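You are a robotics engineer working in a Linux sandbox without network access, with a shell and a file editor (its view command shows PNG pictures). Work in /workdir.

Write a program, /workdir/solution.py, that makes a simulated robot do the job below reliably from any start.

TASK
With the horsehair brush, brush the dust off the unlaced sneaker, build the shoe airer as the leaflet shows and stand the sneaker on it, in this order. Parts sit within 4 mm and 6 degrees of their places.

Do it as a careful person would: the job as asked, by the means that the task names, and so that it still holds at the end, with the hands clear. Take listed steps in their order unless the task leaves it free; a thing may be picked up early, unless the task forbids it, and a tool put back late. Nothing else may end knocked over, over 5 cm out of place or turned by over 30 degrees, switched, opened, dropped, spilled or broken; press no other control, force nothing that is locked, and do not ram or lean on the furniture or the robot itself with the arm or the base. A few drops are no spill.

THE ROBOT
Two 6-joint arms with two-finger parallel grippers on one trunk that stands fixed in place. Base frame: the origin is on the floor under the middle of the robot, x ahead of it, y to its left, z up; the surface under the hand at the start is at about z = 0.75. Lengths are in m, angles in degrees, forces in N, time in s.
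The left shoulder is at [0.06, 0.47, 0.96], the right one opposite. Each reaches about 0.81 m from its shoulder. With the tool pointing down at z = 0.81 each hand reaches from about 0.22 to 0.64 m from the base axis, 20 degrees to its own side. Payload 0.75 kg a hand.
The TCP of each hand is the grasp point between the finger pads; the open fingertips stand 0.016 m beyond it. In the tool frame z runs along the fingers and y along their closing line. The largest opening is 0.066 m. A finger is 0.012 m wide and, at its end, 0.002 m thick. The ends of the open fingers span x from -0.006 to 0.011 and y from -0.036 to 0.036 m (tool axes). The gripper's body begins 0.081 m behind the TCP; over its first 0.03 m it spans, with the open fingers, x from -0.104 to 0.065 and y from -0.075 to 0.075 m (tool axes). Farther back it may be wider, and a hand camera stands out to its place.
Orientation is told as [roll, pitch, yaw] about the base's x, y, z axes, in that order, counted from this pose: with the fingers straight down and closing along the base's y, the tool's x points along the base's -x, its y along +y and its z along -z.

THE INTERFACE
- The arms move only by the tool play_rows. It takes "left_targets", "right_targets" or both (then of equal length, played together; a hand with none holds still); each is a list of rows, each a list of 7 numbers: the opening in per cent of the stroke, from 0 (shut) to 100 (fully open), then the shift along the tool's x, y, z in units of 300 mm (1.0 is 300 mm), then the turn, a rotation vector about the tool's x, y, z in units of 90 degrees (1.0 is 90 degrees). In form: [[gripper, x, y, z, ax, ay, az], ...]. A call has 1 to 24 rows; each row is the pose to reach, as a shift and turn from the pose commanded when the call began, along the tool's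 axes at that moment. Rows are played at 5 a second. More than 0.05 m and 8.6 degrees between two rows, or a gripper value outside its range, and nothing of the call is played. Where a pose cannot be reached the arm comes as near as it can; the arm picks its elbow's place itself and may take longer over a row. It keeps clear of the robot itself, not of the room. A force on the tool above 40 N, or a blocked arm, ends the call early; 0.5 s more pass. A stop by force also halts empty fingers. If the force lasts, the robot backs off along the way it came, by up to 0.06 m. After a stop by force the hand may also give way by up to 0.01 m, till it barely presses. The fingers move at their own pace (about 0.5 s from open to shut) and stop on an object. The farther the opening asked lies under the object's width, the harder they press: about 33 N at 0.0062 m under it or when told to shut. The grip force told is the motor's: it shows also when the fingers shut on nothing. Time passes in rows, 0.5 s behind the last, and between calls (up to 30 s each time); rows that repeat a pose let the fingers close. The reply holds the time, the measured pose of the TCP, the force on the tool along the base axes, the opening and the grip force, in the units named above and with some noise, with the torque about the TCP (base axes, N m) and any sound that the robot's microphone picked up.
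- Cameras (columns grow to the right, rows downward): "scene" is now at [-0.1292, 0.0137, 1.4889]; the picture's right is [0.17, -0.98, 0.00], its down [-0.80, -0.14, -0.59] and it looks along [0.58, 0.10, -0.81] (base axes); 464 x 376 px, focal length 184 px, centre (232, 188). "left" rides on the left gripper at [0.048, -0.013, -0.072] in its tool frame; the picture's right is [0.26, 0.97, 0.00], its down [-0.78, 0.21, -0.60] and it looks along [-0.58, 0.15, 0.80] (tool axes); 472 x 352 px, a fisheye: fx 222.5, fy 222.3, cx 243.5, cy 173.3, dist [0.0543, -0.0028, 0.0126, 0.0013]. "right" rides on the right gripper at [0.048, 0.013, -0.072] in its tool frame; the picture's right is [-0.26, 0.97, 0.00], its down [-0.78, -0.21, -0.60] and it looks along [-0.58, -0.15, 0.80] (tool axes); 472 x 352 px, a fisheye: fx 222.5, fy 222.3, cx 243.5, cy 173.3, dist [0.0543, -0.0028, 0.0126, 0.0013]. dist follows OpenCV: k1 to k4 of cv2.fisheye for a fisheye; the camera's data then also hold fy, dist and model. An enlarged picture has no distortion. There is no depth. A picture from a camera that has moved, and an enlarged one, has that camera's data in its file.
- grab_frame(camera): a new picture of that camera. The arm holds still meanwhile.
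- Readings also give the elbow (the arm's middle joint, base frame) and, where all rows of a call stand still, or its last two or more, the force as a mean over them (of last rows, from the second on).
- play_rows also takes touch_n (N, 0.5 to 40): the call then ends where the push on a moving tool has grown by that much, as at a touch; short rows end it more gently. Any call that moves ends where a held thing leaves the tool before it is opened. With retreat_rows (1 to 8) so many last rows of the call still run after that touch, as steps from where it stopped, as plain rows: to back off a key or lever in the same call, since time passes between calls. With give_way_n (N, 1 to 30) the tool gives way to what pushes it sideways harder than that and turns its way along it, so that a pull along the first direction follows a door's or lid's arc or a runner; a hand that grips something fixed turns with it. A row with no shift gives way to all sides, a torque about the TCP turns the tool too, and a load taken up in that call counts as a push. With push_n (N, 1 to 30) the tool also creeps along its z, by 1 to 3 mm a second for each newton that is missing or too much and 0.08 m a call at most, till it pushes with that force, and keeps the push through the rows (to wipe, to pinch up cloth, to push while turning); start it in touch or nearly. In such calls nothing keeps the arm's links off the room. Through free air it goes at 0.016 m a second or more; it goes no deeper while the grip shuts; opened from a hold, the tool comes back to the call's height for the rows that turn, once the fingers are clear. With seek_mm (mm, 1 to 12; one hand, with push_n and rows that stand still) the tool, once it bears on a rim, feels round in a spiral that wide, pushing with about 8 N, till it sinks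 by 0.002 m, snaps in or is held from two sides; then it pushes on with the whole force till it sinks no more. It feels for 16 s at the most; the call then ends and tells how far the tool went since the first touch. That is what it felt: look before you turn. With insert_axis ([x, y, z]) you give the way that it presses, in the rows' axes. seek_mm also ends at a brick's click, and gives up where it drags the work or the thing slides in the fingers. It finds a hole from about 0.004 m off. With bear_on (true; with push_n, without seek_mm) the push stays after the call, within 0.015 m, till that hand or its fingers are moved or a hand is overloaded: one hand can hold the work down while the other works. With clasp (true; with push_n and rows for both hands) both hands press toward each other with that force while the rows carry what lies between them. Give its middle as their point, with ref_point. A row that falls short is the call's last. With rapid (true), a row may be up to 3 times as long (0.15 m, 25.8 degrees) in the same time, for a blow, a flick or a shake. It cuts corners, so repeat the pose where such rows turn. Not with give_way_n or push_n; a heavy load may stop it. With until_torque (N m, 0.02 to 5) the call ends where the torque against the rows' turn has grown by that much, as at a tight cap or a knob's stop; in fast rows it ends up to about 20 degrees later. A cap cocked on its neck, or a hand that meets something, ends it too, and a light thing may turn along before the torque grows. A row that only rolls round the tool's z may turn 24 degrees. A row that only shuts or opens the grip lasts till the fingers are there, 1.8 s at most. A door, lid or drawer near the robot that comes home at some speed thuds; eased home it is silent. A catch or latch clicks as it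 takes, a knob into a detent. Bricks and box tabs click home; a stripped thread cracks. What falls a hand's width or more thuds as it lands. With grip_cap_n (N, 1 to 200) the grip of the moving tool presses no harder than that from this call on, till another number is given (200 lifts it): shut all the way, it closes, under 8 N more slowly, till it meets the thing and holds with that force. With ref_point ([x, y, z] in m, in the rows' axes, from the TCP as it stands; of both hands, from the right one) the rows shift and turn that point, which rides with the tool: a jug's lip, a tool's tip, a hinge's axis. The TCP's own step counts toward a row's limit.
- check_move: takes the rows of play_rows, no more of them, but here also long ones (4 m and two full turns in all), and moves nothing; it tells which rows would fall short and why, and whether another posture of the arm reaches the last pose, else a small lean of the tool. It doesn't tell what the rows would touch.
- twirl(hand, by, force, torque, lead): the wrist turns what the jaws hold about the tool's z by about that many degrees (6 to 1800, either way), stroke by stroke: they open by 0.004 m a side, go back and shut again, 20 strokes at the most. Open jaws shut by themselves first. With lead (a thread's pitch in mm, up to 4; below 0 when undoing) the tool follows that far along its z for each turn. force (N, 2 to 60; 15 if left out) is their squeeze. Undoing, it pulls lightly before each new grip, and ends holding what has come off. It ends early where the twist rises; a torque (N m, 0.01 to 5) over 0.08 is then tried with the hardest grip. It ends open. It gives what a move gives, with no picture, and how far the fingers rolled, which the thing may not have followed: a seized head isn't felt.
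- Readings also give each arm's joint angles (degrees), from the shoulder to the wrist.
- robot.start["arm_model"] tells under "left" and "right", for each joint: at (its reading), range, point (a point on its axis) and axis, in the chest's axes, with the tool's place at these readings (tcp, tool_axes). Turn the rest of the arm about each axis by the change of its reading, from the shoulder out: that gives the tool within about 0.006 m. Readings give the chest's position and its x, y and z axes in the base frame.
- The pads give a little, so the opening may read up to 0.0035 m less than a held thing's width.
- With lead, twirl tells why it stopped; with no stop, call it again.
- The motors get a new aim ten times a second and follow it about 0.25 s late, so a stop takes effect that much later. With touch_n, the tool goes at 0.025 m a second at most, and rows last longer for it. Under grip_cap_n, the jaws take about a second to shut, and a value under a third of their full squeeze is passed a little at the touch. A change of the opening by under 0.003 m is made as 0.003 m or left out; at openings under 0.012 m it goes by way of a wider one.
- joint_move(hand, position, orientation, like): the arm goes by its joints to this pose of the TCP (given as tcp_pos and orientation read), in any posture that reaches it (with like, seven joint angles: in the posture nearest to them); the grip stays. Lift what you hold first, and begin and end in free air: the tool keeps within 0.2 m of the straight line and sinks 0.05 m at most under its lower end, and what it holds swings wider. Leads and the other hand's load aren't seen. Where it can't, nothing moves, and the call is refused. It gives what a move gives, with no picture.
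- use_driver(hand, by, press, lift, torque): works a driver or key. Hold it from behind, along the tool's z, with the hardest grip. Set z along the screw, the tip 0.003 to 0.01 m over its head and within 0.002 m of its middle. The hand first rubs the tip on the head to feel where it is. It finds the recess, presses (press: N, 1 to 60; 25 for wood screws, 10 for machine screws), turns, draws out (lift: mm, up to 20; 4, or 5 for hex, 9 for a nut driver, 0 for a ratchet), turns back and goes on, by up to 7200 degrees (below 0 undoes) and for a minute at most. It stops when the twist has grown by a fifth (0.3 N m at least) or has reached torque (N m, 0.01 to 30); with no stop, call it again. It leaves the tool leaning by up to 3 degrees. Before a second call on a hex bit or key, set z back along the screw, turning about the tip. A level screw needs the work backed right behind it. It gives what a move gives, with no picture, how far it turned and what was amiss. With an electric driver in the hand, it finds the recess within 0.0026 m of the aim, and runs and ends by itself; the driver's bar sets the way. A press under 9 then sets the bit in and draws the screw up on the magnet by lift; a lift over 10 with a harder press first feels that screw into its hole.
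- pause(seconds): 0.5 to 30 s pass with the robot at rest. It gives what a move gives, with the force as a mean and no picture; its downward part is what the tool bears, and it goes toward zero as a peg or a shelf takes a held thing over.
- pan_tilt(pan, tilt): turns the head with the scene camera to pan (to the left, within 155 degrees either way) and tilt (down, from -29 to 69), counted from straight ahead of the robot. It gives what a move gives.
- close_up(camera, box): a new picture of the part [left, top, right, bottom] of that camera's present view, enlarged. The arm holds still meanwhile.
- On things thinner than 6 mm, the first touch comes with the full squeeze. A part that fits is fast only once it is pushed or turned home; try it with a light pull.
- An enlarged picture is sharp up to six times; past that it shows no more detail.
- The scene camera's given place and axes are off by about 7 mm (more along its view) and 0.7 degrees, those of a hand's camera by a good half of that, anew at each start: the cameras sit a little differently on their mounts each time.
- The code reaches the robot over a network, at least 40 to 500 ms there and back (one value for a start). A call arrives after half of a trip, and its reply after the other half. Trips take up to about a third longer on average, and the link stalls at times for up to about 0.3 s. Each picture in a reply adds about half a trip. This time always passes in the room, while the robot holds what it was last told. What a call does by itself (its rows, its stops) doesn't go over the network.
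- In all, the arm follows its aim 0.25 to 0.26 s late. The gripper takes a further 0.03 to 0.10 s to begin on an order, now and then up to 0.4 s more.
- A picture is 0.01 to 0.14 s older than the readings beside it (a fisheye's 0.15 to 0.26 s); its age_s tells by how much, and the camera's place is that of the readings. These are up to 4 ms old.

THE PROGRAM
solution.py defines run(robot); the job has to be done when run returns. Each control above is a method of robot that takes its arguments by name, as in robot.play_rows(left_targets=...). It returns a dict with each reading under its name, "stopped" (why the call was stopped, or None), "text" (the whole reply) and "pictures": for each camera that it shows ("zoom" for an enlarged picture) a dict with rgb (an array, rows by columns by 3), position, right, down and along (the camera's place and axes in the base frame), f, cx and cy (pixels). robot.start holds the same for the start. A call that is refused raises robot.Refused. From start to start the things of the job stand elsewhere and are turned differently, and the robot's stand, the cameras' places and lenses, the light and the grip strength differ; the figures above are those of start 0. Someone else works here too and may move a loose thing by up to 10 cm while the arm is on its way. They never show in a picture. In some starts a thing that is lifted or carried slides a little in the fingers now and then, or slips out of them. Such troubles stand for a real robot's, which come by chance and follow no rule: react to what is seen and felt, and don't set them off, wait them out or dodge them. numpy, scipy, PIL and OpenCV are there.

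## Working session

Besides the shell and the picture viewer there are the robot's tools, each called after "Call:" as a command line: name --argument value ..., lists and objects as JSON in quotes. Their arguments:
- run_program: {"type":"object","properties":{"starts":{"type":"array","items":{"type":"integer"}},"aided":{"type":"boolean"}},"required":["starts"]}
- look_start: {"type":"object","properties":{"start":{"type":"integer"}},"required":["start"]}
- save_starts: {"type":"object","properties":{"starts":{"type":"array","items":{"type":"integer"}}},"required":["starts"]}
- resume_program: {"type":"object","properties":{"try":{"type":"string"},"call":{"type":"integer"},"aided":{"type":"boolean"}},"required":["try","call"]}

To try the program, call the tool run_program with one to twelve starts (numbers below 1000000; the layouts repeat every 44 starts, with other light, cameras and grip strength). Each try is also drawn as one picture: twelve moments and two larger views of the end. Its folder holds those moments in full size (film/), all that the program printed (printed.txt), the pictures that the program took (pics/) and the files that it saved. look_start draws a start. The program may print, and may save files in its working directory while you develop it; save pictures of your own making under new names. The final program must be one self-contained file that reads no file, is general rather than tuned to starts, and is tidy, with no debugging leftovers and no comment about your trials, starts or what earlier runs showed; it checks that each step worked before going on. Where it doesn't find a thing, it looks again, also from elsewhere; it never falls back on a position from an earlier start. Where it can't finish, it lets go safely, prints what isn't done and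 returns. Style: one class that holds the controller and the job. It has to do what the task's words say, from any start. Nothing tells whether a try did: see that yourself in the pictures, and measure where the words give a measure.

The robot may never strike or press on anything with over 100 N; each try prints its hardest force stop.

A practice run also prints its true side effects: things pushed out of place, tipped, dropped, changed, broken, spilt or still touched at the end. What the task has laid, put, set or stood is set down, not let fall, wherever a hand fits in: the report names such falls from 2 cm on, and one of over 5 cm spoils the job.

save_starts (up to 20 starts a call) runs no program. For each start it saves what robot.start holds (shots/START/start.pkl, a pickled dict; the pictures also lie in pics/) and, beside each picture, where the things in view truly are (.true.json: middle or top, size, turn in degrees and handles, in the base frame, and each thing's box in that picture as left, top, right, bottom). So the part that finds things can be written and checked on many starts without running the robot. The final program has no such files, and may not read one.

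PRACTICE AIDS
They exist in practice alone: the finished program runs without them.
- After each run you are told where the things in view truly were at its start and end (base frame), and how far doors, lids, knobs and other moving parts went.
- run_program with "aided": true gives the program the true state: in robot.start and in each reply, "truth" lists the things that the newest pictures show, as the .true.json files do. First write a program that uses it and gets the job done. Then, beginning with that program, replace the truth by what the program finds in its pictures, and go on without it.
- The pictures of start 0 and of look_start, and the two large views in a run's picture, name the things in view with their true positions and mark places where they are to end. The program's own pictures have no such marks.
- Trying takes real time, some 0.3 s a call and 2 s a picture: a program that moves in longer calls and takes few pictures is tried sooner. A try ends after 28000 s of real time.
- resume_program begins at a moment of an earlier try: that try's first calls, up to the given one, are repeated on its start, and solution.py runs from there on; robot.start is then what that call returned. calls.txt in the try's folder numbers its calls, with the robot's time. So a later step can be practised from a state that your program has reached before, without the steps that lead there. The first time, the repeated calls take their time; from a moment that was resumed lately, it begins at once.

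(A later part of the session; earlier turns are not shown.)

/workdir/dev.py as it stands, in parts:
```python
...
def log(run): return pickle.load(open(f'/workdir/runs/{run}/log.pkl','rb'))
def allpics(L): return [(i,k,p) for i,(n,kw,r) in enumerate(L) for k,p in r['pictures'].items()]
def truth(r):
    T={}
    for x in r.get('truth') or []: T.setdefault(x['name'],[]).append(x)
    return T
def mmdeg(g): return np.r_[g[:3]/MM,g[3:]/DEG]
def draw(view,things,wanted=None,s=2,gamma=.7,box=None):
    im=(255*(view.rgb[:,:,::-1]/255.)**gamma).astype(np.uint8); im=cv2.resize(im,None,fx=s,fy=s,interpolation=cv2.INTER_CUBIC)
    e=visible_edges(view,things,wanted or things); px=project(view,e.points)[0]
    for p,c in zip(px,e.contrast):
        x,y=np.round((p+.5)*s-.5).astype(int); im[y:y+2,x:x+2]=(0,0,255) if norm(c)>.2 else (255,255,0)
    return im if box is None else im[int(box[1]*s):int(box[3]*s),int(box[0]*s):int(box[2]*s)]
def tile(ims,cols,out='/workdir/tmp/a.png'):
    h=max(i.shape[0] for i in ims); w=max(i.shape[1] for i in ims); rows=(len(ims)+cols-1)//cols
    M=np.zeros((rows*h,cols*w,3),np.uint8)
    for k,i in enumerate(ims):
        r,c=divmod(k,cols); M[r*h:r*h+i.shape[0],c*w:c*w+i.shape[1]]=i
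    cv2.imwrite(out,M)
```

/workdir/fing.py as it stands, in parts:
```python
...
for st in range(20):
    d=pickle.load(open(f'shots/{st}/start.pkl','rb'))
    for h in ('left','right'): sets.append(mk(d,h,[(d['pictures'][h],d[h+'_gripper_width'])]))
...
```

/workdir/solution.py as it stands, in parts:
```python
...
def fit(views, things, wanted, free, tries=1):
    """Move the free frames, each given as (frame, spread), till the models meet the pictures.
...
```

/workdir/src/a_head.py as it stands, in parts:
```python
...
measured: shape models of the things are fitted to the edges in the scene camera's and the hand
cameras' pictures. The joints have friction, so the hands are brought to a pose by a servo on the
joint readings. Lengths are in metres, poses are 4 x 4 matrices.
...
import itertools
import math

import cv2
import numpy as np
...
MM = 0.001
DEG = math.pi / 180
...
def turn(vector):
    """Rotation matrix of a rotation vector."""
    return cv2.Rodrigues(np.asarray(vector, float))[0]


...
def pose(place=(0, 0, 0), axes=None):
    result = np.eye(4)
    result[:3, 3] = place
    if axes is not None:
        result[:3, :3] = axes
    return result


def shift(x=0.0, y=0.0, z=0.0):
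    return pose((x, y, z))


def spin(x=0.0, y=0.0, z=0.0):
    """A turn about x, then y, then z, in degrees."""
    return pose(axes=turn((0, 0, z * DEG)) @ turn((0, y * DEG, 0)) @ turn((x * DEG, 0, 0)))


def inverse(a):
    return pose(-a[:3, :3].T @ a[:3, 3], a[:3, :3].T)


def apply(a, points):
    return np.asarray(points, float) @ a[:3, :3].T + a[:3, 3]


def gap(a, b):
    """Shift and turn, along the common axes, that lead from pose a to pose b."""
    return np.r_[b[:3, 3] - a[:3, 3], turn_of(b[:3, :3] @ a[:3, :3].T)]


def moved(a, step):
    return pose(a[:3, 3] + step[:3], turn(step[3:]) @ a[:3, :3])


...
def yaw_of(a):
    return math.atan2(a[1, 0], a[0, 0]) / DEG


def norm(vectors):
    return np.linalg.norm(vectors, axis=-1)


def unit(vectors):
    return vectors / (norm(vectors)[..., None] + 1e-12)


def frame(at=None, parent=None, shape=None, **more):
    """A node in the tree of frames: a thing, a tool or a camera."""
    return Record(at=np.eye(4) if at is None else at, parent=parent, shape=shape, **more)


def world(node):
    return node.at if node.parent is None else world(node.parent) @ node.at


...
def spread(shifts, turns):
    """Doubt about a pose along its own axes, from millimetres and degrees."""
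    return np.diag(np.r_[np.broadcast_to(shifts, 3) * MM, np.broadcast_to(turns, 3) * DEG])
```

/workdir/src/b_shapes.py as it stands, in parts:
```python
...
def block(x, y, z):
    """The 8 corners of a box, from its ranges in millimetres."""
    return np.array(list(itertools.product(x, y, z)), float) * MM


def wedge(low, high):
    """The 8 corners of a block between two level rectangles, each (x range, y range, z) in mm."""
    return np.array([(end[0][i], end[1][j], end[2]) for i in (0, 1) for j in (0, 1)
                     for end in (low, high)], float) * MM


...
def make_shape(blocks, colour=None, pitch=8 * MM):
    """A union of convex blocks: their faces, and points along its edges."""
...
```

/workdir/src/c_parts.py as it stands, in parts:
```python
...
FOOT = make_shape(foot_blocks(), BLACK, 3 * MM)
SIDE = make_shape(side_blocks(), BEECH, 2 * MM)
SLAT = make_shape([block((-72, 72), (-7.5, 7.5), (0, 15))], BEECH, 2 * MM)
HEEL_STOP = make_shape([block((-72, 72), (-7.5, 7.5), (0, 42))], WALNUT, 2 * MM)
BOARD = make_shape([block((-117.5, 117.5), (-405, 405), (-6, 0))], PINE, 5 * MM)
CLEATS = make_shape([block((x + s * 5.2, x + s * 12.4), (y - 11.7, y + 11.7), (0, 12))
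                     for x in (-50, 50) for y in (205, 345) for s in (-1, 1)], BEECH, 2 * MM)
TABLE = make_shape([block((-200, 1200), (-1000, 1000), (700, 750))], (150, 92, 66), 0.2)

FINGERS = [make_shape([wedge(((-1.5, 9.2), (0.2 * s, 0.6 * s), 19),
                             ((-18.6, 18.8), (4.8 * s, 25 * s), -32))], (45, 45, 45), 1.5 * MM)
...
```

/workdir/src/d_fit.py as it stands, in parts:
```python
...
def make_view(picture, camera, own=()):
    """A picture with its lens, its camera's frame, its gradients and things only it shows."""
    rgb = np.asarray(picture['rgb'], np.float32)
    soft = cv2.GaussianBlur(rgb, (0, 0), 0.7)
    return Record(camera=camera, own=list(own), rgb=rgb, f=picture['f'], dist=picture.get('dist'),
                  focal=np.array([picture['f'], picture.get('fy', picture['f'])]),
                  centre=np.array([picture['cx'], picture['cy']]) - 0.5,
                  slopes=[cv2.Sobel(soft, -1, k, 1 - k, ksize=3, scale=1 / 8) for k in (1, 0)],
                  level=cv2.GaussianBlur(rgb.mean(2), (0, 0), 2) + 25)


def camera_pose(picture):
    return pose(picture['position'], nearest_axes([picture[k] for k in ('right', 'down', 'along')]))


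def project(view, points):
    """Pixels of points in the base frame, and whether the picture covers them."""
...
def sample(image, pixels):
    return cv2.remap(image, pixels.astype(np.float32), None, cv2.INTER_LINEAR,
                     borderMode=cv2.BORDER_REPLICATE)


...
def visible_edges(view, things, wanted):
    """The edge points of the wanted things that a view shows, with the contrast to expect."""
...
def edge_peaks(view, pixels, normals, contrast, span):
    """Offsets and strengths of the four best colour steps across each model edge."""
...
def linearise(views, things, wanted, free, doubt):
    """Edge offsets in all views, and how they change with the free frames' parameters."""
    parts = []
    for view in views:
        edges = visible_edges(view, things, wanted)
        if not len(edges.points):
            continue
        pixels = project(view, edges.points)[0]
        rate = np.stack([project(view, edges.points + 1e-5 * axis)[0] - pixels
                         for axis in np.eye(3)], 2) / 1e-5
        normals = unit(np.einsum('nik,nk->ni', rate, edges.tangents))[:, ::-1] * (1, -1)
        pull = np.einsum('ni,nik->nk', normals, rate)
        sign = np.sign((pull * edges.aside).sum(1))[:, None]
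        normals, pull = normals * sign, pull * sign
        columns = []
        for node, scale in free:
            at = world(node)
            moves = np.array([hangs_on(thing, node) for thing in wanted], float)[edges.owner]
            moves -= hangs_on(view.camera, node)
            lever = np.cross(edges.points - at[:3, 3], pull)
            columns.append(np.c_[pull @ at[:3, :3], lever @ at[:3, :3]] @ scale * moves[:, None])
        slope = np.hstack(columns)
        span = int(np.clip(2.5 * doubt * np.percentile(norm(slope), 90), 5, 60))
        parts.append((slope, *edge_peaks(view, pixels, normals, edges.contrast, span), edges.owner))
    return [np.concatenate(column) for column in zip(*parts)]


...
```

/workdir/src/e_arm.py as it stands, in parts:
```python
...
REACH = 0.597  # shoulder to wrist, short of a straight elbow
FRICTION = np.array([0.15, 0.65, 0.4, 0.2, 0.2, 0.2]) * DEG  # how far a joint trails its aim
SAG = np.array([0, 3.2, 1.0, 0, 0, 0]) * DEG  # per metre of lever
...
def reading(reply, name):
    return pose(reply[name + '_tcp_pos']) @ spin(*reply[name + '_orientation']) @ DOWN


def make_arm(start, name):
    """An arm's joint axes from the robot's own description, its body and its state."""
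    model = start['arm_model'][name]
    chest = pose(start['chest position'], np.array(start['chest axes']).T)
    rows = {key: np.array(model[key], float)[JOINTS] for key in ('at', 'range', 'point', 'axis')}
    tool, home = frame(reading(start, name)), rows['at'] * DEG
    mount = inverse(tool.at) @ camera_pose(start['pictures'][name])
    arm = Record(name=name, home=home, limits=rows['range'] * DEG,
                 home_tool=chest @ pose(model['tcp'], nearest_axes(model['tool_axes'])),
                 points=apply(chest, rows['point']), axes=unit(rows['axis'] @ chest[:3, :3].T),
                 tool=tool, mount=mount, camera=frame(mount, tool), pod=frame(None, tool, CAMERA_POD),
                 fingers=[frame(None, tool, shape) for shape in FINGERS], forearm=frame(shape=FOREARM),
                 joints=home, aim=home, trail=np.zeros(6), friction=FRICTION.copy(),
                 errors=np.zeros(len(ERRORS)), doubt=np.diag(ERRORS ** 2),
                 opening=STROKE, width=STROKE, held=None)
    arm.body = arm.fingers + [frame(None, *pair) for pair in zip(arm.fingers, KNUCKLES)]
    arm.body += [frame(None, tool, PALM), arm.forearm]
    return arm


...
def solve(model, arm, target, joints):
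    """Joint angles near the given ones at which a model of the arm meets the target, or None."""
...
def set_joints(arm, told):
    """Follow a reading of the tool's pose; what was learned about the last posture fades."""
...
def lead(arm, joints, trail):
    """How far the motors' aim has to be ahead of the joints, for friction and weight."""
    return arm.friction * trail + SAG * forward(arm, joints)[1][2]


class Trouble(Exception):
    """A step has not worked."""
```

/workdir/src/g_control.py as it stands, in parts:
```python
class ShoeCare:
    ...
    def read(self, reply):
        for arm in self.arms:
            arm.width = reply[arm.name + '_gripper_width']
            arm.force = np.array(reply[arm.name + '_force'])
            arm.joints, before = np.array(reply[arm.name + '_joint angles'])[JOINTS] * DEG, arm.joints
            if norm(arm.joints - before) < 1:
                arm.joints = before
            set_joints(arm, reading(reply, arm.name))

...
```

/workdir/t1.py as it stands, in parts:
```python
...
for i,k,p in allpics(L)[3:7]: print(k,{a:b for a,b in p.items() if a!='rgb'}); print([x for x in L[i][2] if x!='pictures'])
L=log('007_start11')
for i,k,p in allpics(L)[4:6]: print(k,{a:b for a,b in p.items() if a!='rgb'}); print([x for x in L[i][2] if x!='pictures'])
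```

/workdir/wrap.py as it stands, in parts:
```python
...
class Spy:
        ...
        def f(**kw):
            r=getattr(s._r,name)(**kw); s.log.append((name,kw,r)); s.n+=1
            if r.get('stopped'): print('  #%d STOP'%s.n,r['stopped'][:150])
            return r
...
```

```bash
cd /workdir && python3 - <<'EOF'
s=open('src/a_head.py').read()
s=s.replace("import math\n","import math\nfrom types import SimpleNamespace as Record\n")
s=s.replace('''a tool or a camera."""
    return Record(at=np.eye(4) if at is None else at, parent=parent, shape=shape, **more)''','''a tool or a camera. It equals only itself."""
    return Record(key=object(), at=np.eye(4) if at is None else at, parent=parent, shape=shape, **more)''')
open('src/a_head.py','w').write(s)
s=open('src/e_arm.py').read()
s=s[:s.index('class Trouble')]
s=s.replace("arm = Record(name=name,","arm = Record(name=name,").replace("FRICTION = np.array([0.15, 0.65, 0.4, 0.2, 0.2, 0.2])","FRICTION = np.array([0.12, 0.72, 0.36, 0.15, 0.22, 0.12])")
s=s.replace(" friction=FRICTION.copy(),","").replace("arm.friction * trail","FRICTION * trail")
open('src/e_arm.py','w').write(s)
s=open('src/g_control.py').read().replace('Trouble','RuntimeError'); open('src/g_control.py','w').write(s)
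EOF
cat > fing2.py <<'EOF'
from dev import *
# bundle fit of a richer finger model on all hand pictures with known openings
def finger(s,g):
    return [wedge(((g['a0'],g['a1']),(g['i0']*s,g['o0']*s),g['z']),((g['b0'],g['b1']),(g['i1']*s,g['o1']*s),-32)),
            wedge(((g['b0'],g['b1']),(g['i1']*s,g['o1']*s),-32),((g['c0'],g['c1']),(g['i2']*s,g['o2']*s),-55))]
G=dict(a0=-1.5,a1=9.2,i0=.2,o0=1.,z=18,b0=-18.6,b1=18.8,i1=4.8,o1=25,c0=-26,c1=28,i2=6,o2=26); keys=list(G)
base=lambda s:[block((-26,28),(6*s,26*s),(-82,-55))]
def edges_of(B):
    c=np.array(B).reshape(-1,2,2,2,3); return np.vstack([c.take(0,a).reshape(-1,3) for a in (1,2,3)]),np.vstack([c.take(1,a).reshape(-1,3) for a in (1,2,3)])
back=frame(None,None,make_shape([block((-900,900),(-900,900),(200,210)),block((-300,-290),(-900,900),(-300,210))],(170,150,130),1))
tool=frame()
def mk(d,h,items):
    cam=frame(inverse(reading(d,h))@camera_pose(d['pictures'][h]))
    return Record(cam=cam,c0=cam.at.copy(),V=[(make_view(p,cam),w) for p,w in items],h=h)
sets=[]
L=log('009_start0'); P=[p for i,k,p in allpics(L) if k=='left']; sets.append(mk(L[0][2],'left',[(P[1],.022),(P[2],.066),(P[3],.066)]))
P=[p for i,k,p in allpics(L) if k=='right']; sets.append(mk(L[0][2],'right',[(P[1],.022),(P[2],.066),(P[3],.066)]))
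L=log('007_start11'); P=allpics(L); sets.append(mk(L[0][2],'left',[(P[j][2],w) for j,w in ((10,.066),(15,.033),(16,.015),(12,.066),(5,.066))]))
for st in range(1,20):
    d=pickle.load(open(f'shots/{st}/start.pkl','rb'))
    for h in ('left','right'): sets.append(mk(d,h,[(d['pictures'][h],d[h+'_gripper_width'])]))
for it in range(7):
    H=np.diag([1/3**2]*len(keys)); rhs=np.zeros(len(keys)); out=[]; mo=[]; SH={sg:make_shape(finger(sg,G),(45,45,45),1*MM) for sg in (1,-1)}; KN={sg:make_shape(base(sg)) for sg in (1,-1)}
    for s in sets:
        J=[];R=[];Wt=[]; W=[]
        for v,w in s.V:
            F=[frame(shift(0,sg*w/2,0),None,SH[sg],s=sg) for sg in (1,-1)]; v.own=F+[frame(None,f,KN[f.s]) for f in F]; W+=F
        s.cam.at=s.c0.copy(); r=fit([v for v,w in s.V],[back],W,[(s.cam,spread([2.5,2.5,5],.3))],64); out.append(np.mean(r.found)); mo.append(mmdeg(gap(np.eye(4),inverse(s.c0)@s.cam.at))); s.W=W
        for v,w in s.V:
            e=visible_edges(v,[back],W); px=project(v,e.points)[0]
            rate=np.stack([project(v,e.points+1e-5*a)[0]-px for a in np.eye(3)],2)/1e-5
            n=unit(np.einsum('nik,nk->ni',rate,e.tangents))[:,::-1]*(1,-1); pull=np.einsum('ni,nik->nk',n,rate); sg=np.sign((pull*e.aside).sum(1))[:,None]; n*=sg; pull*=sg
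            pl,st,signed=edge_peaks(v,px,n,e.contrast,14); wd=max(.8,3.5-it*.6)*(v.f/222)**.7
            b=st*np.exp(-.5*(pl/wd)**2); tot=b.sum(1)+.1; R.append((b*pl).sum(1)/(tot-.1+1e-9)); Wt.append((1-.1/tot)*np.where(signed,1,.02)*(1 if len(s.V)==1 else 3))
            Jg=np.zeros((len(px),len(keys)))
            for o in set(e.owner):
                m=e.owner==o; t=W[o]; q=apply(inverse(world(t)),e.points[m]); a,bb=edges_of(finger(t.s,G)); d=bb-a
                tt=(((q[:,None]-a)*d).sum(2)/((d*d).sum(1)+1e-15)).clip(0,1); j=norm(a+tt[...,None]*d-q[:,None]).argmin(1); tt=tt[np.arange(len(q)),j][:,None]
                for kk,k in enumerate(keys):
                    a2,b2=edges_of(finger(t.s,dict(G,**{k:G[k]+1e-3}))); Jg[m,kk]=((((a2-a)[j]*(1-tt)+(b2-bb)[j]*tt)/1e-3)*pull[m]).sum(1)
            T=s.cam.at[:3,:3]; J.append(np.c_[Jg,-pull@T*[.0025,.0025,.005],-np.cross(e.points-world(s.cam)[:3,3],pull)@T*.3*DEG])
        J=np.vstack(J);R=np.concatenate(R);Wt=np.concatenate(Wt)*.3; N=(J.T*Wt)@J; g=J.T@(Wt*R); n=len(keys); C=np.linalg.inv(N[n:,n:]+np.eye(6)); g[n:]-=mo[-1]/[2.5,2.5,5,.3,.3,.3]
        H+=N[:n,:n]-N[:n,n:]@C@N[n:,:n]; rhs+=g[:n]-N[:n,n:]@C@g[n:]
    for k,x in zip(keys,np.linalg.solve(H,rhs)): G[k]+=x
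    mo=np.array(mo)
    if it>4: print({k:round(float(v),1) for k,v in G.items()},np.mean(out),np.sort(out)[:4],'\n',mo[3::2].mean(0),mo[4::2].mean(0),mo.std(0),'\n',mo[:3])
tile([draw(v,[back],s.W,s=1.4 if 0 else 2,gamma=.6)[100:600,:] for s in sets[:3] for v,w in s.V[:2]],2)
EOF
python3 fing2.py
```

```text
{'a0': -0.9, 'a1': 9.4, 'i0': 0.3, 'o0': 1.4, 'z': 17.9, 'b0': -18.0, 'b1': 19.0, 'i1': 4.8, 'o1': 23.9, 'c0': -26.3, 'c1': 28.9, 'i2': 7.3, 'o2': 28.0} 0.8357030934489097 [0.62 0.68 0.71 0.73] 
 [ 0.83  0.63 -0.89 -0.01  0.05 -0.05] [-0.02 -0.14 -1.47 -0.05  0.06 -0.02] [2.03 2.   4.87 0.17 0.15 0.17] 
 [[ 0.45 -2.89 -0.96 -0.2   0.2   0.08]
 [ 0.69  1.34 -7.27 -0.14  0.18  0.24]
 [-2.52  3.92  8.7   0.23 -0.15 -0.3 ]]
{'a0': -0.9, 'a1': 9.4, 'i0': 0.3, 'o0': 1.4, 'z': 17.9, 'b0': -18.0, 'b1': 19.0, 'i1': 4.8, 'o1': 23.9, 'c0': -26.4, 'c1': 29.0, 'i2': 7.3, 'o2': 27.9} 0.8351835092579372 [0.62 0.69 0.71 0.74] 
 [ 0.84  0.66 -0.87  0.01  0.05 -0.04] [-0.03 -0.11 -1.46 -0.03  0.07 -0.03] [2.03 1.98 4.87 0.17 0.15 0.17] 
 [[ 0.39 -2.88 -0.93 -0.19  0.24  0.09]
 [ 0.7   1.27 -7.18 -0.17  0.17  0.24]
 [-2.53  3.91  8.76  0.23 -0.12 -0.26]]
```

View /workdir/tmp/a.png

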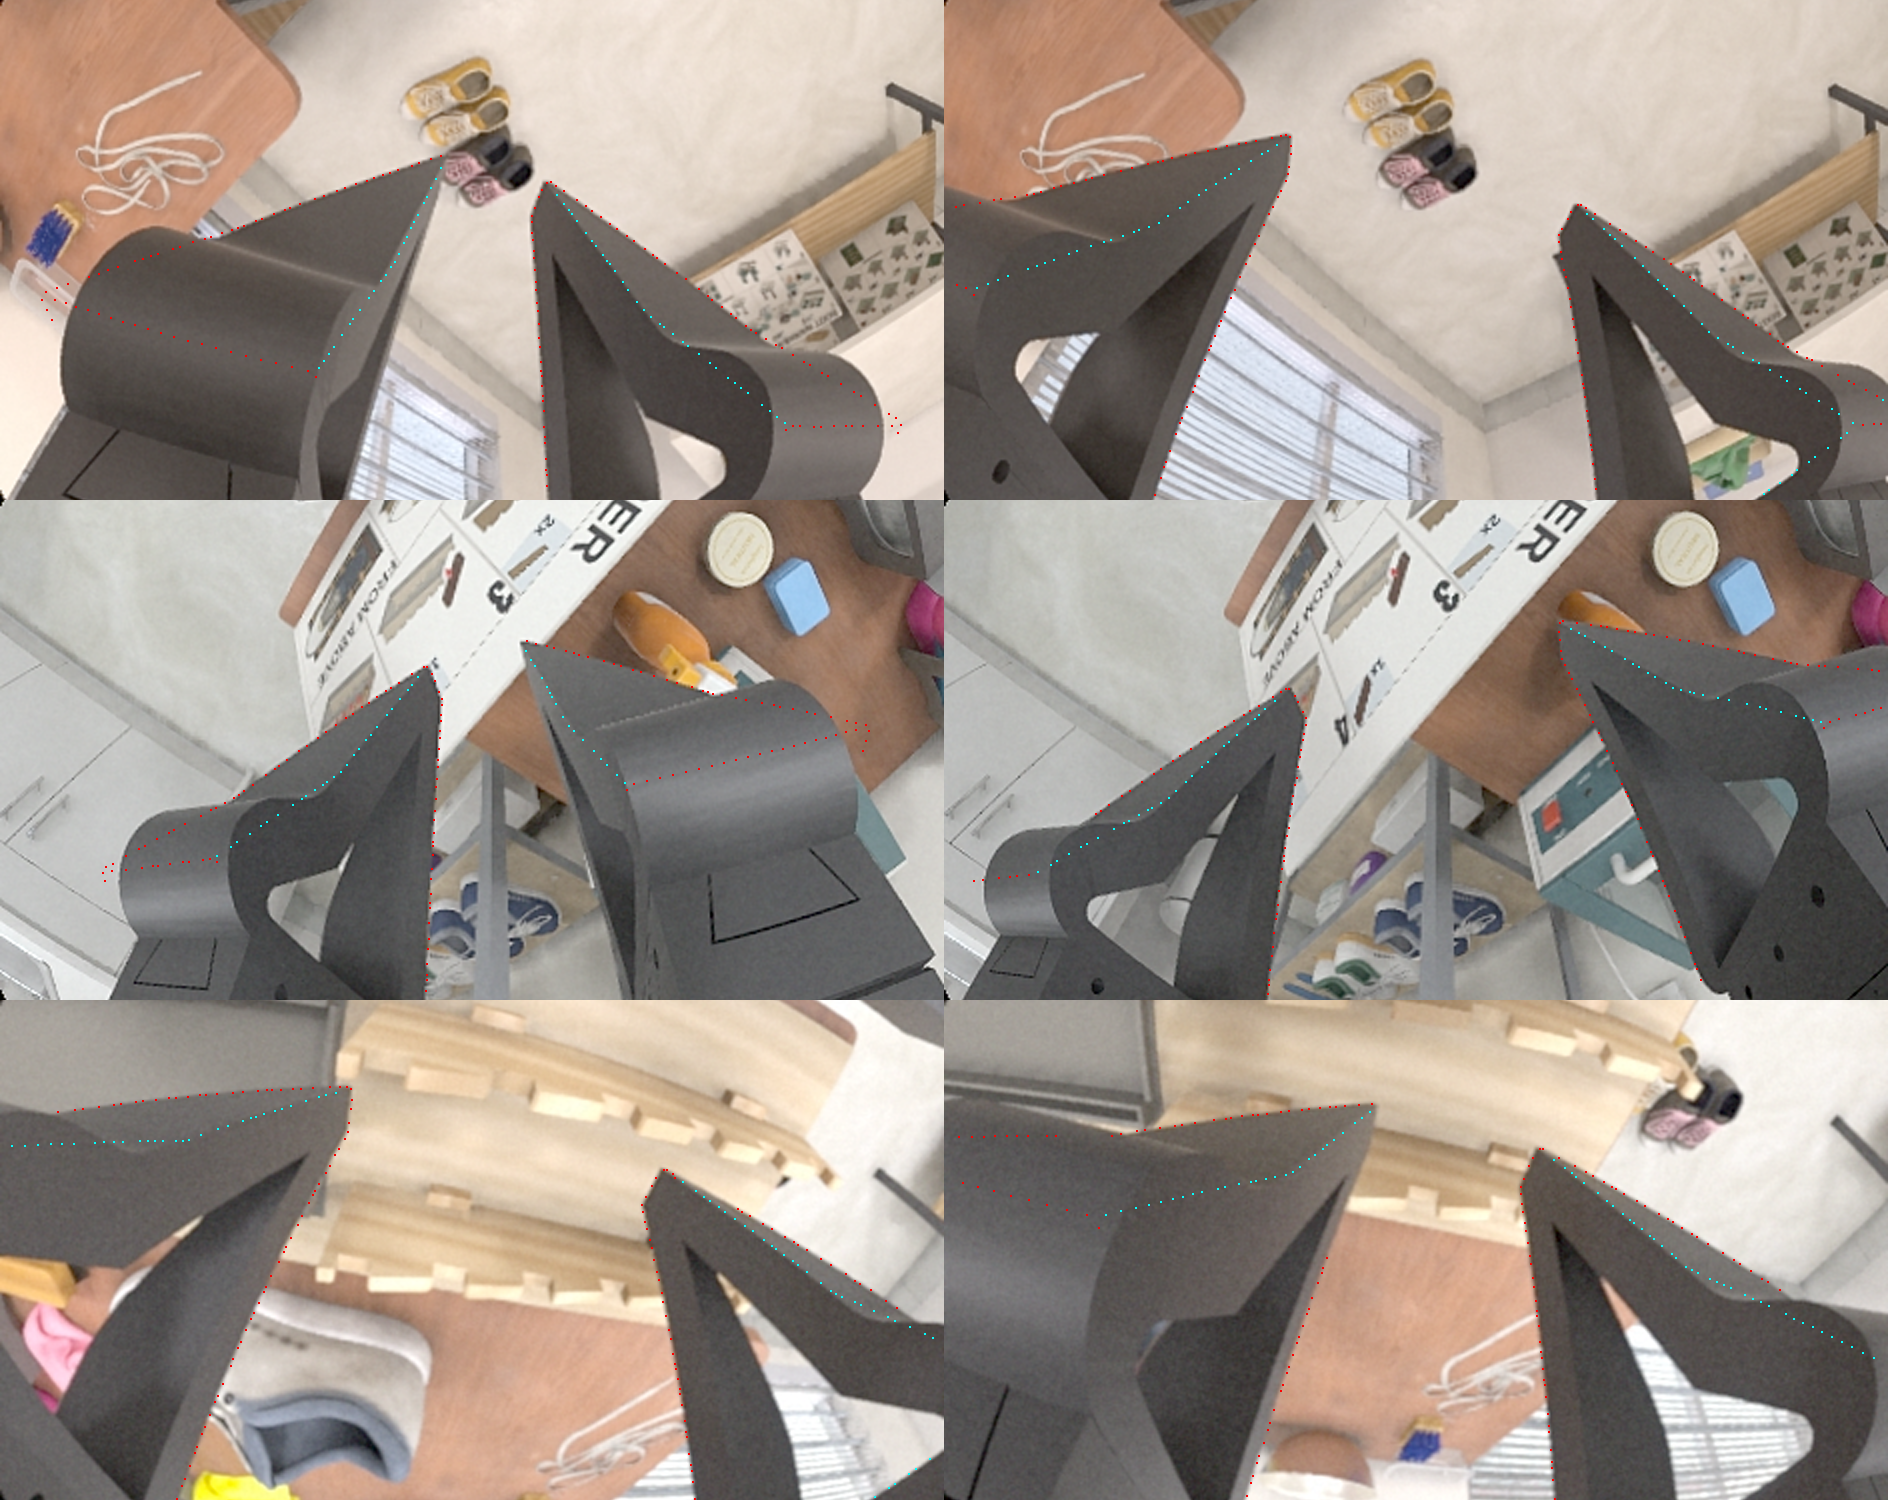

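```bash
cd /workdir && python3 - <<'EOF'
s=open('src/c_parts.py').read()
a=s.index('FINGERS ='); b=s.index('PALM =')
s=s[:a]+'''FINGERS = [make_shape([wedge(((-0.9, 9.4), (0.3 * s, 1.4 * s), 17.9), ((-18, 19), (4.8 * s, 23.9 * s), -32)),
                       wedge(((-18, 19), (4.8 * s, 23.9 * s), -32), ((-26.4, 22), (7.3 * s, 20 * s), -55))],
                      (45, 45, 45), 1.5 * MM) for s in (1, -1)]
KNUCKLES = [make_shape([wedge(((-8, 22), (5 * s, 24 * s), -33), ((-20, 30), (6 * s, 27 * s), -48)),
                        block((-20, 30), (6 * s, 27 * s), (-82, -48))]) for s in (1, -1)]
'''+s[b:]
s=s.replace("TABLE =","PLATFORM = make_shape([block((-300, 172), (-600, 600), (800, 830))], pitch=20 * MM)\nTABLE =")
open('src/c_parts.py','w').write(s)
EOF
cat > t1.py <<'EOF'
from dev import *
L=log('008_start0'); arm=make_arm(L[0][2],'left'); arm.camera.at=arm.mount@moved(np.eye(4),np.r_[np.array([.39,-2.88,-.93])*MM,np.array([-.19,.24,.09])*DEG])
B=frame(shift(.315,.085,.756),None,BOARD); F=frame(B.at.copy(),None,FOOT); S=[frame(B.at@shift(x,.275),None,SIDE) for x in (-.05,.05)]; ims=[]
for i,k,p in allpics(L)[3:6]:
    arm.width=.0147; set_joints(arm,camera_pose(p)@inverse(arm.mount)); rd=arm.tool.at.copy(); v=make_view(p,arm.camera); A=[frame(shape=TABLE),B,F]+S+arm.body
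    r=fit([v],A,[F,B]+S,[(arm.tool,spread(5,2))],64); print(i,r.found,r.count,rd[:3,3]*1000,arm.tool.at[:3,3]*1000,mmdeg(gap(rd,arm.tool.at)),np.sqrt(np.diag(r.doubt[0]))[:3]*1000,'tip',apply(arm.tool.at,[(.004,s*.008,.0179) for s in (1,-1)])[:,2]*1000)
    ims.append(draw(v,A,[F,B]+S+arm.fingers))
# platform edge
L=log('009_start0'); arm=make_arm(L[0][2],'left'); arm.camera.at=arm.mount@moved(np.eye(4),np.r_[np.array([.39,-2.88,-.93])*MM,np.array([-.19,.24,.09])*DEG])
PL=frame(shape=make_shape([block((-300, 172), (-600, 600), (800, 830))],(30,30,30),5*MM))
for i,k,p in [x for x in allpics(L) if x[1]=='left'][3:8:2]:
    set_joints(arm,camera_pose(p)@inverse(arm.mount)); v=make_view(p,arm.camera); A=[frame(shape=TABLE),B,F,PL]+S+arm.body
    r=fit([v],A,[F,B]+S,[(arm.tool,spread(5,2))],64); ims.append(draw(v,A,[F,PL]))
tile([cv2.resize(i,None,fx=.7,fy=.7,interpolation=cv2.INTER_AREA) for i in ims],3)
EOF
python3 t1.py
```

```text
16 [np.float64(0.8658892128279884), np.float64(0.5789473684210527), np.float64(0.7368421052631579), np.float64(0.6829268292682927)] [343, 19, 19, 41] [314.34  88.86 831.68] [318.33  89.75 832.74] [ 4.    0.89  1.05  1.25 -0.85 -1.42] [0.29 0.45 0.13] tip [815.09 814.53]
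18 [np.float64(0.8636363636363636), np.float64(0.7857142857142857), np.float64(0.0), np.float64(0.5)] [198, 14, 0, 10] [315.35  87.62 776.55] [317.47  87.54 777.56] [ 2.12 -0.08  1.01  1.33 -1.16 -1.6 ] [0.2  0.68 0.12] tip [759.84 759.36]
41 [np.float64(0.8520408163265306), np.float64(0.7857142857142857), np.float64(0.0), np.float64(0.5)] [196, 14, 0, 10] [315.68  86.36 776.16] [317.28  86.98 777.44] [ 1.6   0.63  1.28  1.31 -1.19 -1.61] [0.2  0.71 0.12] tip [759.67 759.27]
```

View /workdir/tmp/a.png

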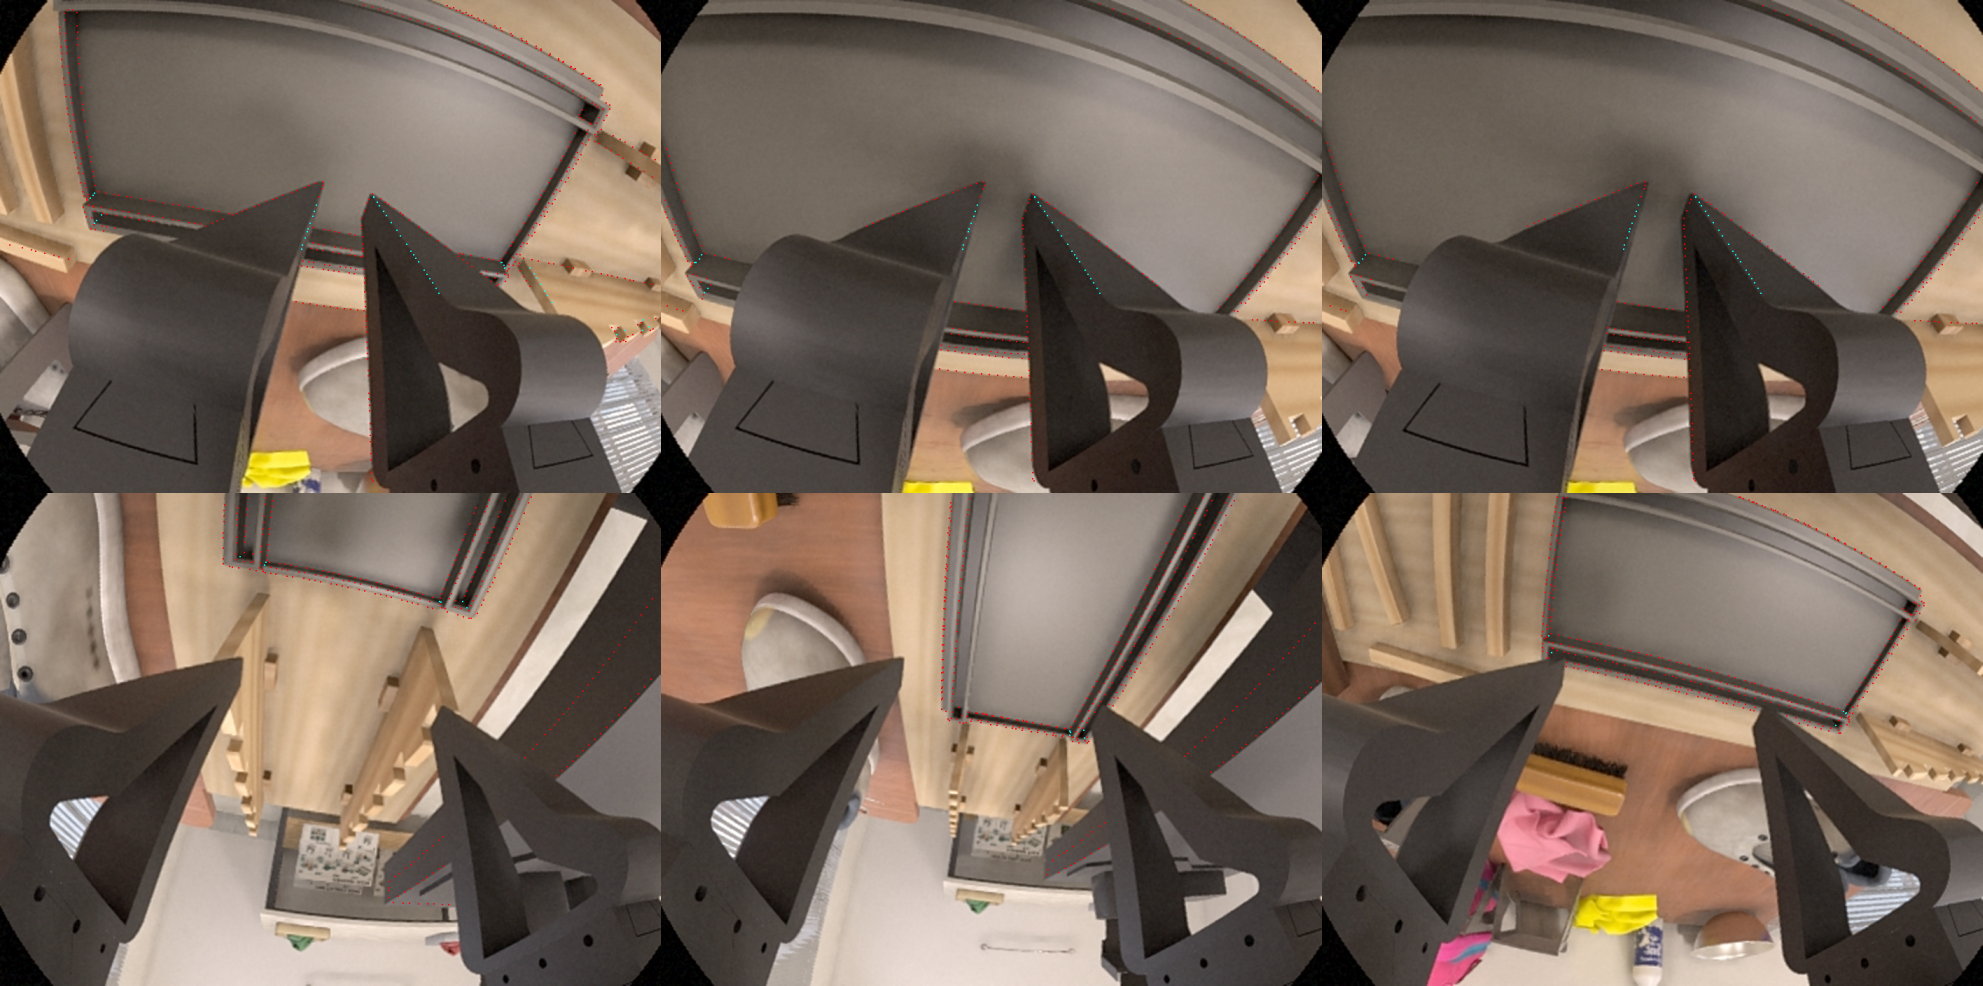

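```bash
cd /workdir && sed -i 's/block((-300, 172), (-600, 600), (800, 830))/block((-300, 178), (-600, 600), (770, 842))/' src/c_parts.py && cat > t1.py <<'EOF'
from dev import *
import json
for st in range(20):
    T={}
    for f in glob.glob(f'shots/{st}/pics/*.true.json'):
        j=json.load(open(f)); j=j if isinstance(j,list) else j.get('things',j)
        for x in j:
            if 'centre' in x and not any(np.allclose(x['centre'],y['centre']) for y in T.get(x['name'],[])): T.setdefault(x['name'],[]).append(x)
    g=lambda n:T[n][0] if n in T else None
    f=np.array(g('airer foot')['centre'][:2]); o=f'{st:2d} foot {f[0]:.3f} {f[1]:6.3f}'
    d=lambda p:'(L%.2f R%.2f)'%(np.hypot(p[0]-.06,p[1]-.47),np.hypot(p[0]-.06,p[1]+.47))
    b=g('horsehair brush')
    o+=' | brush %.3f %6.3f %4d %s'%(*b['centre'][:2],b['yaw'],d(b['centre'])) if b else ' | '+' '*36
    s=g('unlaced sneaker')
    if s:
        c=np.array(s['centre'][:2]); u=np.array([np.cos(s['yaw']*DEG),np.sin(s['yaw']*DEG)])
        o+=' | shoe %.3f %.3f %4d toe %s %s mid %s heel %s'%(*c,s['yaw'],np.round(c+.12*u,2),d(c+.12*u),d(c-.02*u)[:6],d(c-.125*u)[:6])
    for n in ('shoe stacker','laced sneaker','leaflet'):
        if g(n): o+=' %s %s %d'%(n[:3],np.round((np.array(g(n)['centre'][:2])-f)*1000).astype(int),g(n)['yaw'])
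    print(o)
EOF
python3 t1.py
```

```text
 0 foot 0.315  0.085 | brush 0.508 -0.012  -95 (L0.66 R0.64) | shoe 0.512 0.236  -89 toe [0.51 0.12] (L0.58 R0.74) mid (L0.50 heel (L0.46 sho [ 276 -280] -92 lac [ 267 -278] 6
 1 foot 0.315  0.085 | brush 0.479 -0.039  -91 (L0.66 R0.60) | shoe 0.572 0.218  118 toe [0.52 0.32] (L0.48 R0.92) mid (L0.59 heel (L0.68 sho [ 276 -280] -92 lac [ 267 -278] 6
 2 foot 0.365  0.085 | brush 0.543 -0.002 -105 (L0.68 R0.67) | shoe 0.558 0.239  -89 toe [0.56 0.12] (L0.61 R0.77) mid (L0.54 heel (L0.51 sho [ 276 -280] -92 lac [ 267 -278] 6
 3 foot 0.315 -0.015 | brush 0.490 -0.107  -72 (L0.72 R0.56) | shoe 0.524 0.118  -86 toe [ 0.53 -0.  ] (L0.67 R0.67) mid (L0.57 heel (L0.51 sho [ 276 -280] -92 lac [ 267 -278] 6
 4 foot 0.315  0.085 | brush 0.496 -0.023  -79 (L0.66 R0.62) | shoe 0.571 0.218   58 toe [0.63 0.32] (L0.59 R0.98) mid (L0.57 heel (L0.57 sho [ 276 -280] -92 lac [ 267 -278] 6
 5 foot 0.315 -0.015 | brush 0.502 -0.135  -80 (L0.75 R0.55) | shoe 0.544 0.123   99 toe [0.53 0.24] (L0.52 R0.85) mid (L0.61 heel (L0.69 sho [ 276 -280] -92 lac [ 267 -278] 6
 6 foot 0.315  0.035 | brush 0.481 -0.094  -87 (L0.70 R0.56) | shoe 0.555 0.139  -74 toe [0.59 0.02] (L0.69 R0.72) mid (L0.58 heel (L0.51 sho [ 276 -280] -92 lac [ 267 -278] 6
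 7 foot 0.365 -0.015 | brush 0.551 -0.112  -97 (L0.76 R0.61) | shoe 0.596 0.215   82 toe [0.61 0.33] (L0.57 R0.98) mid (L0.60 heel (L0.64 sho [ 276 -280] -92 lac [ 267 -278] 6
 8 foot 0.315  0.035 | brush 0.496 -0.069 -103 (L0.69 R0.59) | shoe 0.579 0.115    0 toe [0.7  0.12] (L0.73 R0.87) mid (L0.61 heel (L0.53 sho [ 276 -280] -92 lac [ 267 -278] 6
 9 foot 0.315  0.035 | brush 0.510 -0.096  -81 (L0.72 R0.59) | shoe 0.538 0.137  101 toe [0.52 0.25] (L0.50 R0.86) mid (L0.60 heel (L0.68 sho [ 276 -280] -92 lac [ 267 -278] 6
10 foot 0.315  0.035 | brush 0.476 -0.084  -94 (L0.69 R0.57) | shoe 0.557 0.207  111 toe [0.51 0.32] (L0.48 R0.91) mid (L0.58 heel (L0.66 sho [ 276 -280] -92 lac [ 267 -278] 6
11 foot 0.315  0.185 | brush 0.485  0.055  -88 (L0.59 R0.68) | shoe 0.511 0.273  -89 toe [0.51 0.15] (L0.55 R0.77) mid (L0.48 heel (L0.45 sho [ 276 -280] -92 lac [ 267 -278] 6 lea [  -5 -625] -90
12 foot 0.315  0.185 | brush 0.505  0.120 -106 (L0.57 R0.74) | shoe 0.533 0.345   97 toe [0.52 0.46] (L0.46 R1.04) mid (L0.50 heel (L0.55 sho [ 276 -280] -92 lac [ 267 -278] 6
13 foot 0.315  0.085 | brush 0.508 -0.029 -104 (L0.67 R0.63) | shoe 0.572 0.184  -94 toe [0.56 0.06] (L0.65 R0.73) mid (L0.58 heel (L0.55 sho [ 276 -280] -92 lac [ 267 -278] 6
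14 foot 0.365  0.085 | brush 0.532 -0.024  -97 (L0.68 R0.65) | shoe 0.599 0.194 -103 toe [0.57 0.08] (L0.65 R0.75) mid (L0.60 heel (L0.59
15 foot 0.315  0.085 | brush 0.510 -0.028  -91 (L0.67 R0.63) | shoe 0.575 0.238  -96 toe [0.56 0.12] (L0.61 R0.77) mid (L0.56 heel (L0.54 sho [ 276 -280] -92 lac [ 267 -278] 6
16 foot 0.365  0.085 | brush 0.559  0.013  -81 (L0.68 R0.69) | shoe 0.575 0.223  -89 toe [0.58 0.1 ] (L0.63 R0.77) mid (L0.56 heel (L0.53 sho [ 276 -280] -92
17 foot 0.415  0.085 | brush 0.587 -0.017  -86 (L0.72 R0.69) | shoe 0.651 0.270   89 toe [0.65 0.39] (L0.60 R1.04) mid (L0.63 heel (L0.67 sho [ 276 -280] -92 lac [ 267 -278] 6 lea [  -5 -625] -90
18 foot 0.315  0.085 | brush 0.495 -0.046   84 (L0.67 R0.61) | shoe 0.551 0.297  -77 toe [0.58 0.18] (L0.59 R0.83) mid (L0.51 heel (L0.47 sho [ 276 -280] -92 lac [ 267 -278] 6
19 foot 0.415  0.035 | brush 0.602 -0.083   86 (L0.77 R0.67) | shoe 0.628 0.183  -85 toe [0.64 0.06] (L0.71 R0.79) mid (L0.63 heel (L0.58 sho [ 276 -280] -92 lac [ 267 -278] 6 lea [  -5 -625] -90
```

```bash
cd /workdir && python3 - <<'EOF'
s=open('src/d_fit.py').read()
s=s.rstrip()+'''


def search(view, things, wanted, thing, centre, extent, grain, yaws, count):
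    """The likeliest places of a thing that stands on the table, within an extent round a centre.

    The picture is mapped onto a level plane through the centre. There the steps in colour that
    the model's edges should show are summed, for each place and each turn.
    """
    home, eye, centre = thing.at, world(view.camera)[:3, 3], np.array(centre)
    size, border = np.round(np.array(extent) / grain).astype(int), round(0.22 / grain)
    cells = np.stack(np.meshgrid(*(np.arange(-n - border, n + border + 1) for n in size), [0],
                                 indexing='ij'), -1)[:, :, 0]
    soft = cv2.GaussianBlur(view.rgb, (0, 0), 0.5 * grain * view.f / norm(centre - eye))
    plane = np.log(sample(soft, project(view, centre + cells * grain)[0]) + 25)
    scores = np.zeros((len(yaws), *2 * size + 1), np.float32)
    for score, yaw in zip(scores, yaws):
        thing.at = shift(*centre[:2], home[2, 3]) @ spin(z=yaw) @ pose(axes=home[:3, :3])
        edges = visible_edges(view, things, wanted)
        clear = np.flatnonzero(norm(edges.contrast) > 0.15)
        clear = clear[np.linspace(0, len(clear) - 1, 70).astype(int)] if len(clear) else clear
        rays = np.stack([edges.points[clear], (edges.points + edges.aside)[clear]]) - eye
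        spots = (eye - centre + rays * (centre - eye)[2] / rays[..., 2:])[..., :2] / grain
        for spot, aside, contrast in zip(spots[0], unit(spots[1] - spots[0]), edges.contrast[clear]):
            (a, b), (c, d) = (np.round(spot + border + k * aside).astype(int) for k in (1.5, -1.5))
            rows, columns = score.shape
            step = plane[a:a + rows, b:b + columns] - plane[c:c + rows, d:d + columns]
            score += np.clip(step @ np.float32(unit(contrast) / (0.1 + 0.2 * norm(contrast))), -0.5, 1)
    thing.at, places = home, []
    for _ in range(count):
        k, row, column = np.unravel_index(scores.argmax(), scores.shape)
        x, y = centre[:2] + (np.array([row, column]) - size) * grain
        places.append((scores.max() / 70,
                       shift(x, y, home[2, 3]) @ spin(z=yaws[k]) @ pose(axes=home[:3, :3])))
        near = np.abs((np.array(yaws) - yaws[k] + 180) % 360 - 180) % 165 < 25
        scores[near, max(row - 6, 0):row + 7, max(column - 6, 0):column + 7] = -np.inf
    return places


'''
open('src/d_fit.py','w').write(s)
EOF
cat > t4.py <<'EOF'
from dev import *
BRUSH=make_shape([block((-54,54),(-19,19),(19,42))],(200,130,55),3*MM); BRISTLES=make_shape([block((-50,50),(-17,17),(0,19))],(35,28,25),3*MM)
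ims=[]
for st in (0,4,8,12,17):
    L=log(f'006_start{st}'); P=[p for i,k,p in allpics(L)]; T=truth(L[0][2]); head=frame(camera_pose(P[3])); V=[make_view(p,head) for p in P[3:]]
    B=frame(shift(0,0,.756),None,BOARD); F=frame(None,B,FOOT); things=[frame(shape=TABLE),frame(shape=PLATFORM),B,F]
    t0=time.time(); c=search(V[0],things,[F,B],B,(.37,.08,.76),(.15,.25),.005,[0],3); print(st,'foot',[(round(s,2),a[:2,3].round(3)) for s,a in c],T['airer foot'][0]['centre'],time.time()-t0)
    B.at=c[0][1]; C=frame(None,B,CLEATS); S=[frame(shift(x,.275),B,SIDE) for x in (-.05,.05)]; things+=[C]+S
    r=fit(V[1:5],things,[F,B,C]+S,[(B,spread([10,10,0],[0,0,.3])),(head,spread([4,4,9],.45))]+[(x,spread([1,2,0],[0,0,.3])) for x in S],64); print('  ',np.round(r.found,2),B.at[:3,3]*1000,mmdeg(gap(camera_pose(P[3]),head.at)))
    f=B.at[:3,3]; off=np.array(T['airer foot'][0]['centre'])-f; off[2]=0
    sl=frame(shift(z=.756),None,SLAT); t0=time.time(); c=search(V[4],things+[sl],[sl],sl,f+(0.02,-.27,.015),(.13,.15),.002,np.arange(0,180,4),9); print('  slats',[(round(float(s),2),((a[:2,3]+off[:2])*1000).round().astype(int).tolist(),round(yaw_of(a))) for s,a in c],round(time.time()-t0,1)); print('   true',[(x['centre'][:2],x['yaw']) for x in T['airer slat']])
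    hs=frame(shift(z=.756),None,HEEL_STOP); t0=time.time(); c=search(V[4],things+[hs],[hs],hs,f+(0.02,-.33,.03),(.13,.15),.003,np.arange(0,180,6),3); print('  stop',[(round(float(s),2),((a[:2,3]+off[:2])*1000).round().astype(int).tolist(),round(yaw_of(a))) for s,a in c],round(time.time()-t0,1),[(x['centre'][:2],x['yaw']) for x in T.get('heel stop',[])])
    hs=frame(shift(z=.75),None,BRUSH); h2=frame(None,hs,BRISTLES); t0=time.time(); c=search(V[1],things+[hs,h2],[hs,h2],hs,f+(0.2,-.1,.025),(.15,.2),.003,np.arange(0,180,8),3); print('  brush',[(round(float(s),2),((a[:2,3]+off[:2])*1000).round().astype(int).tolist(),round(yaw_of(a))) for s,a in c],round(time.time()-t0,1),[(x['centre'][:2],x['yaw']) for x in T.get('horsehair brush',[])])
EOF
python3 t4.py | sed 's/np.float32//g; s/array//g'
```

```text
Traceback (most recent call last):
  File "/workdir/t4.py", line 7, in <module>
    t0=time.time(); c=search(V[0],things,[F,B],B,(.37,.08,.76),(.15,.25),.005,[0],3); print(st,'foot',[(round(s,2),a[:2,3].round(3)) for s,a in c],T['airer foot'][0]['centre'],time.time()-t0)
                      ~~~~~~^^^^^^^^^^^^^^^^^^^^^^^^^^^^^^^^^^^^^^^^^^^^^^^^^^^^^^^^
  File "/workdir/src/d_fit.py", line 204, in search
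    score += np.clip(step @ np.float32(unit(contrast) / (0.1 + 0.2 * norm(contrast))), -0.5, 1)
ValueError: operands could not be broadcast together with shapes (61,101) (61,0) (61,101) 
```

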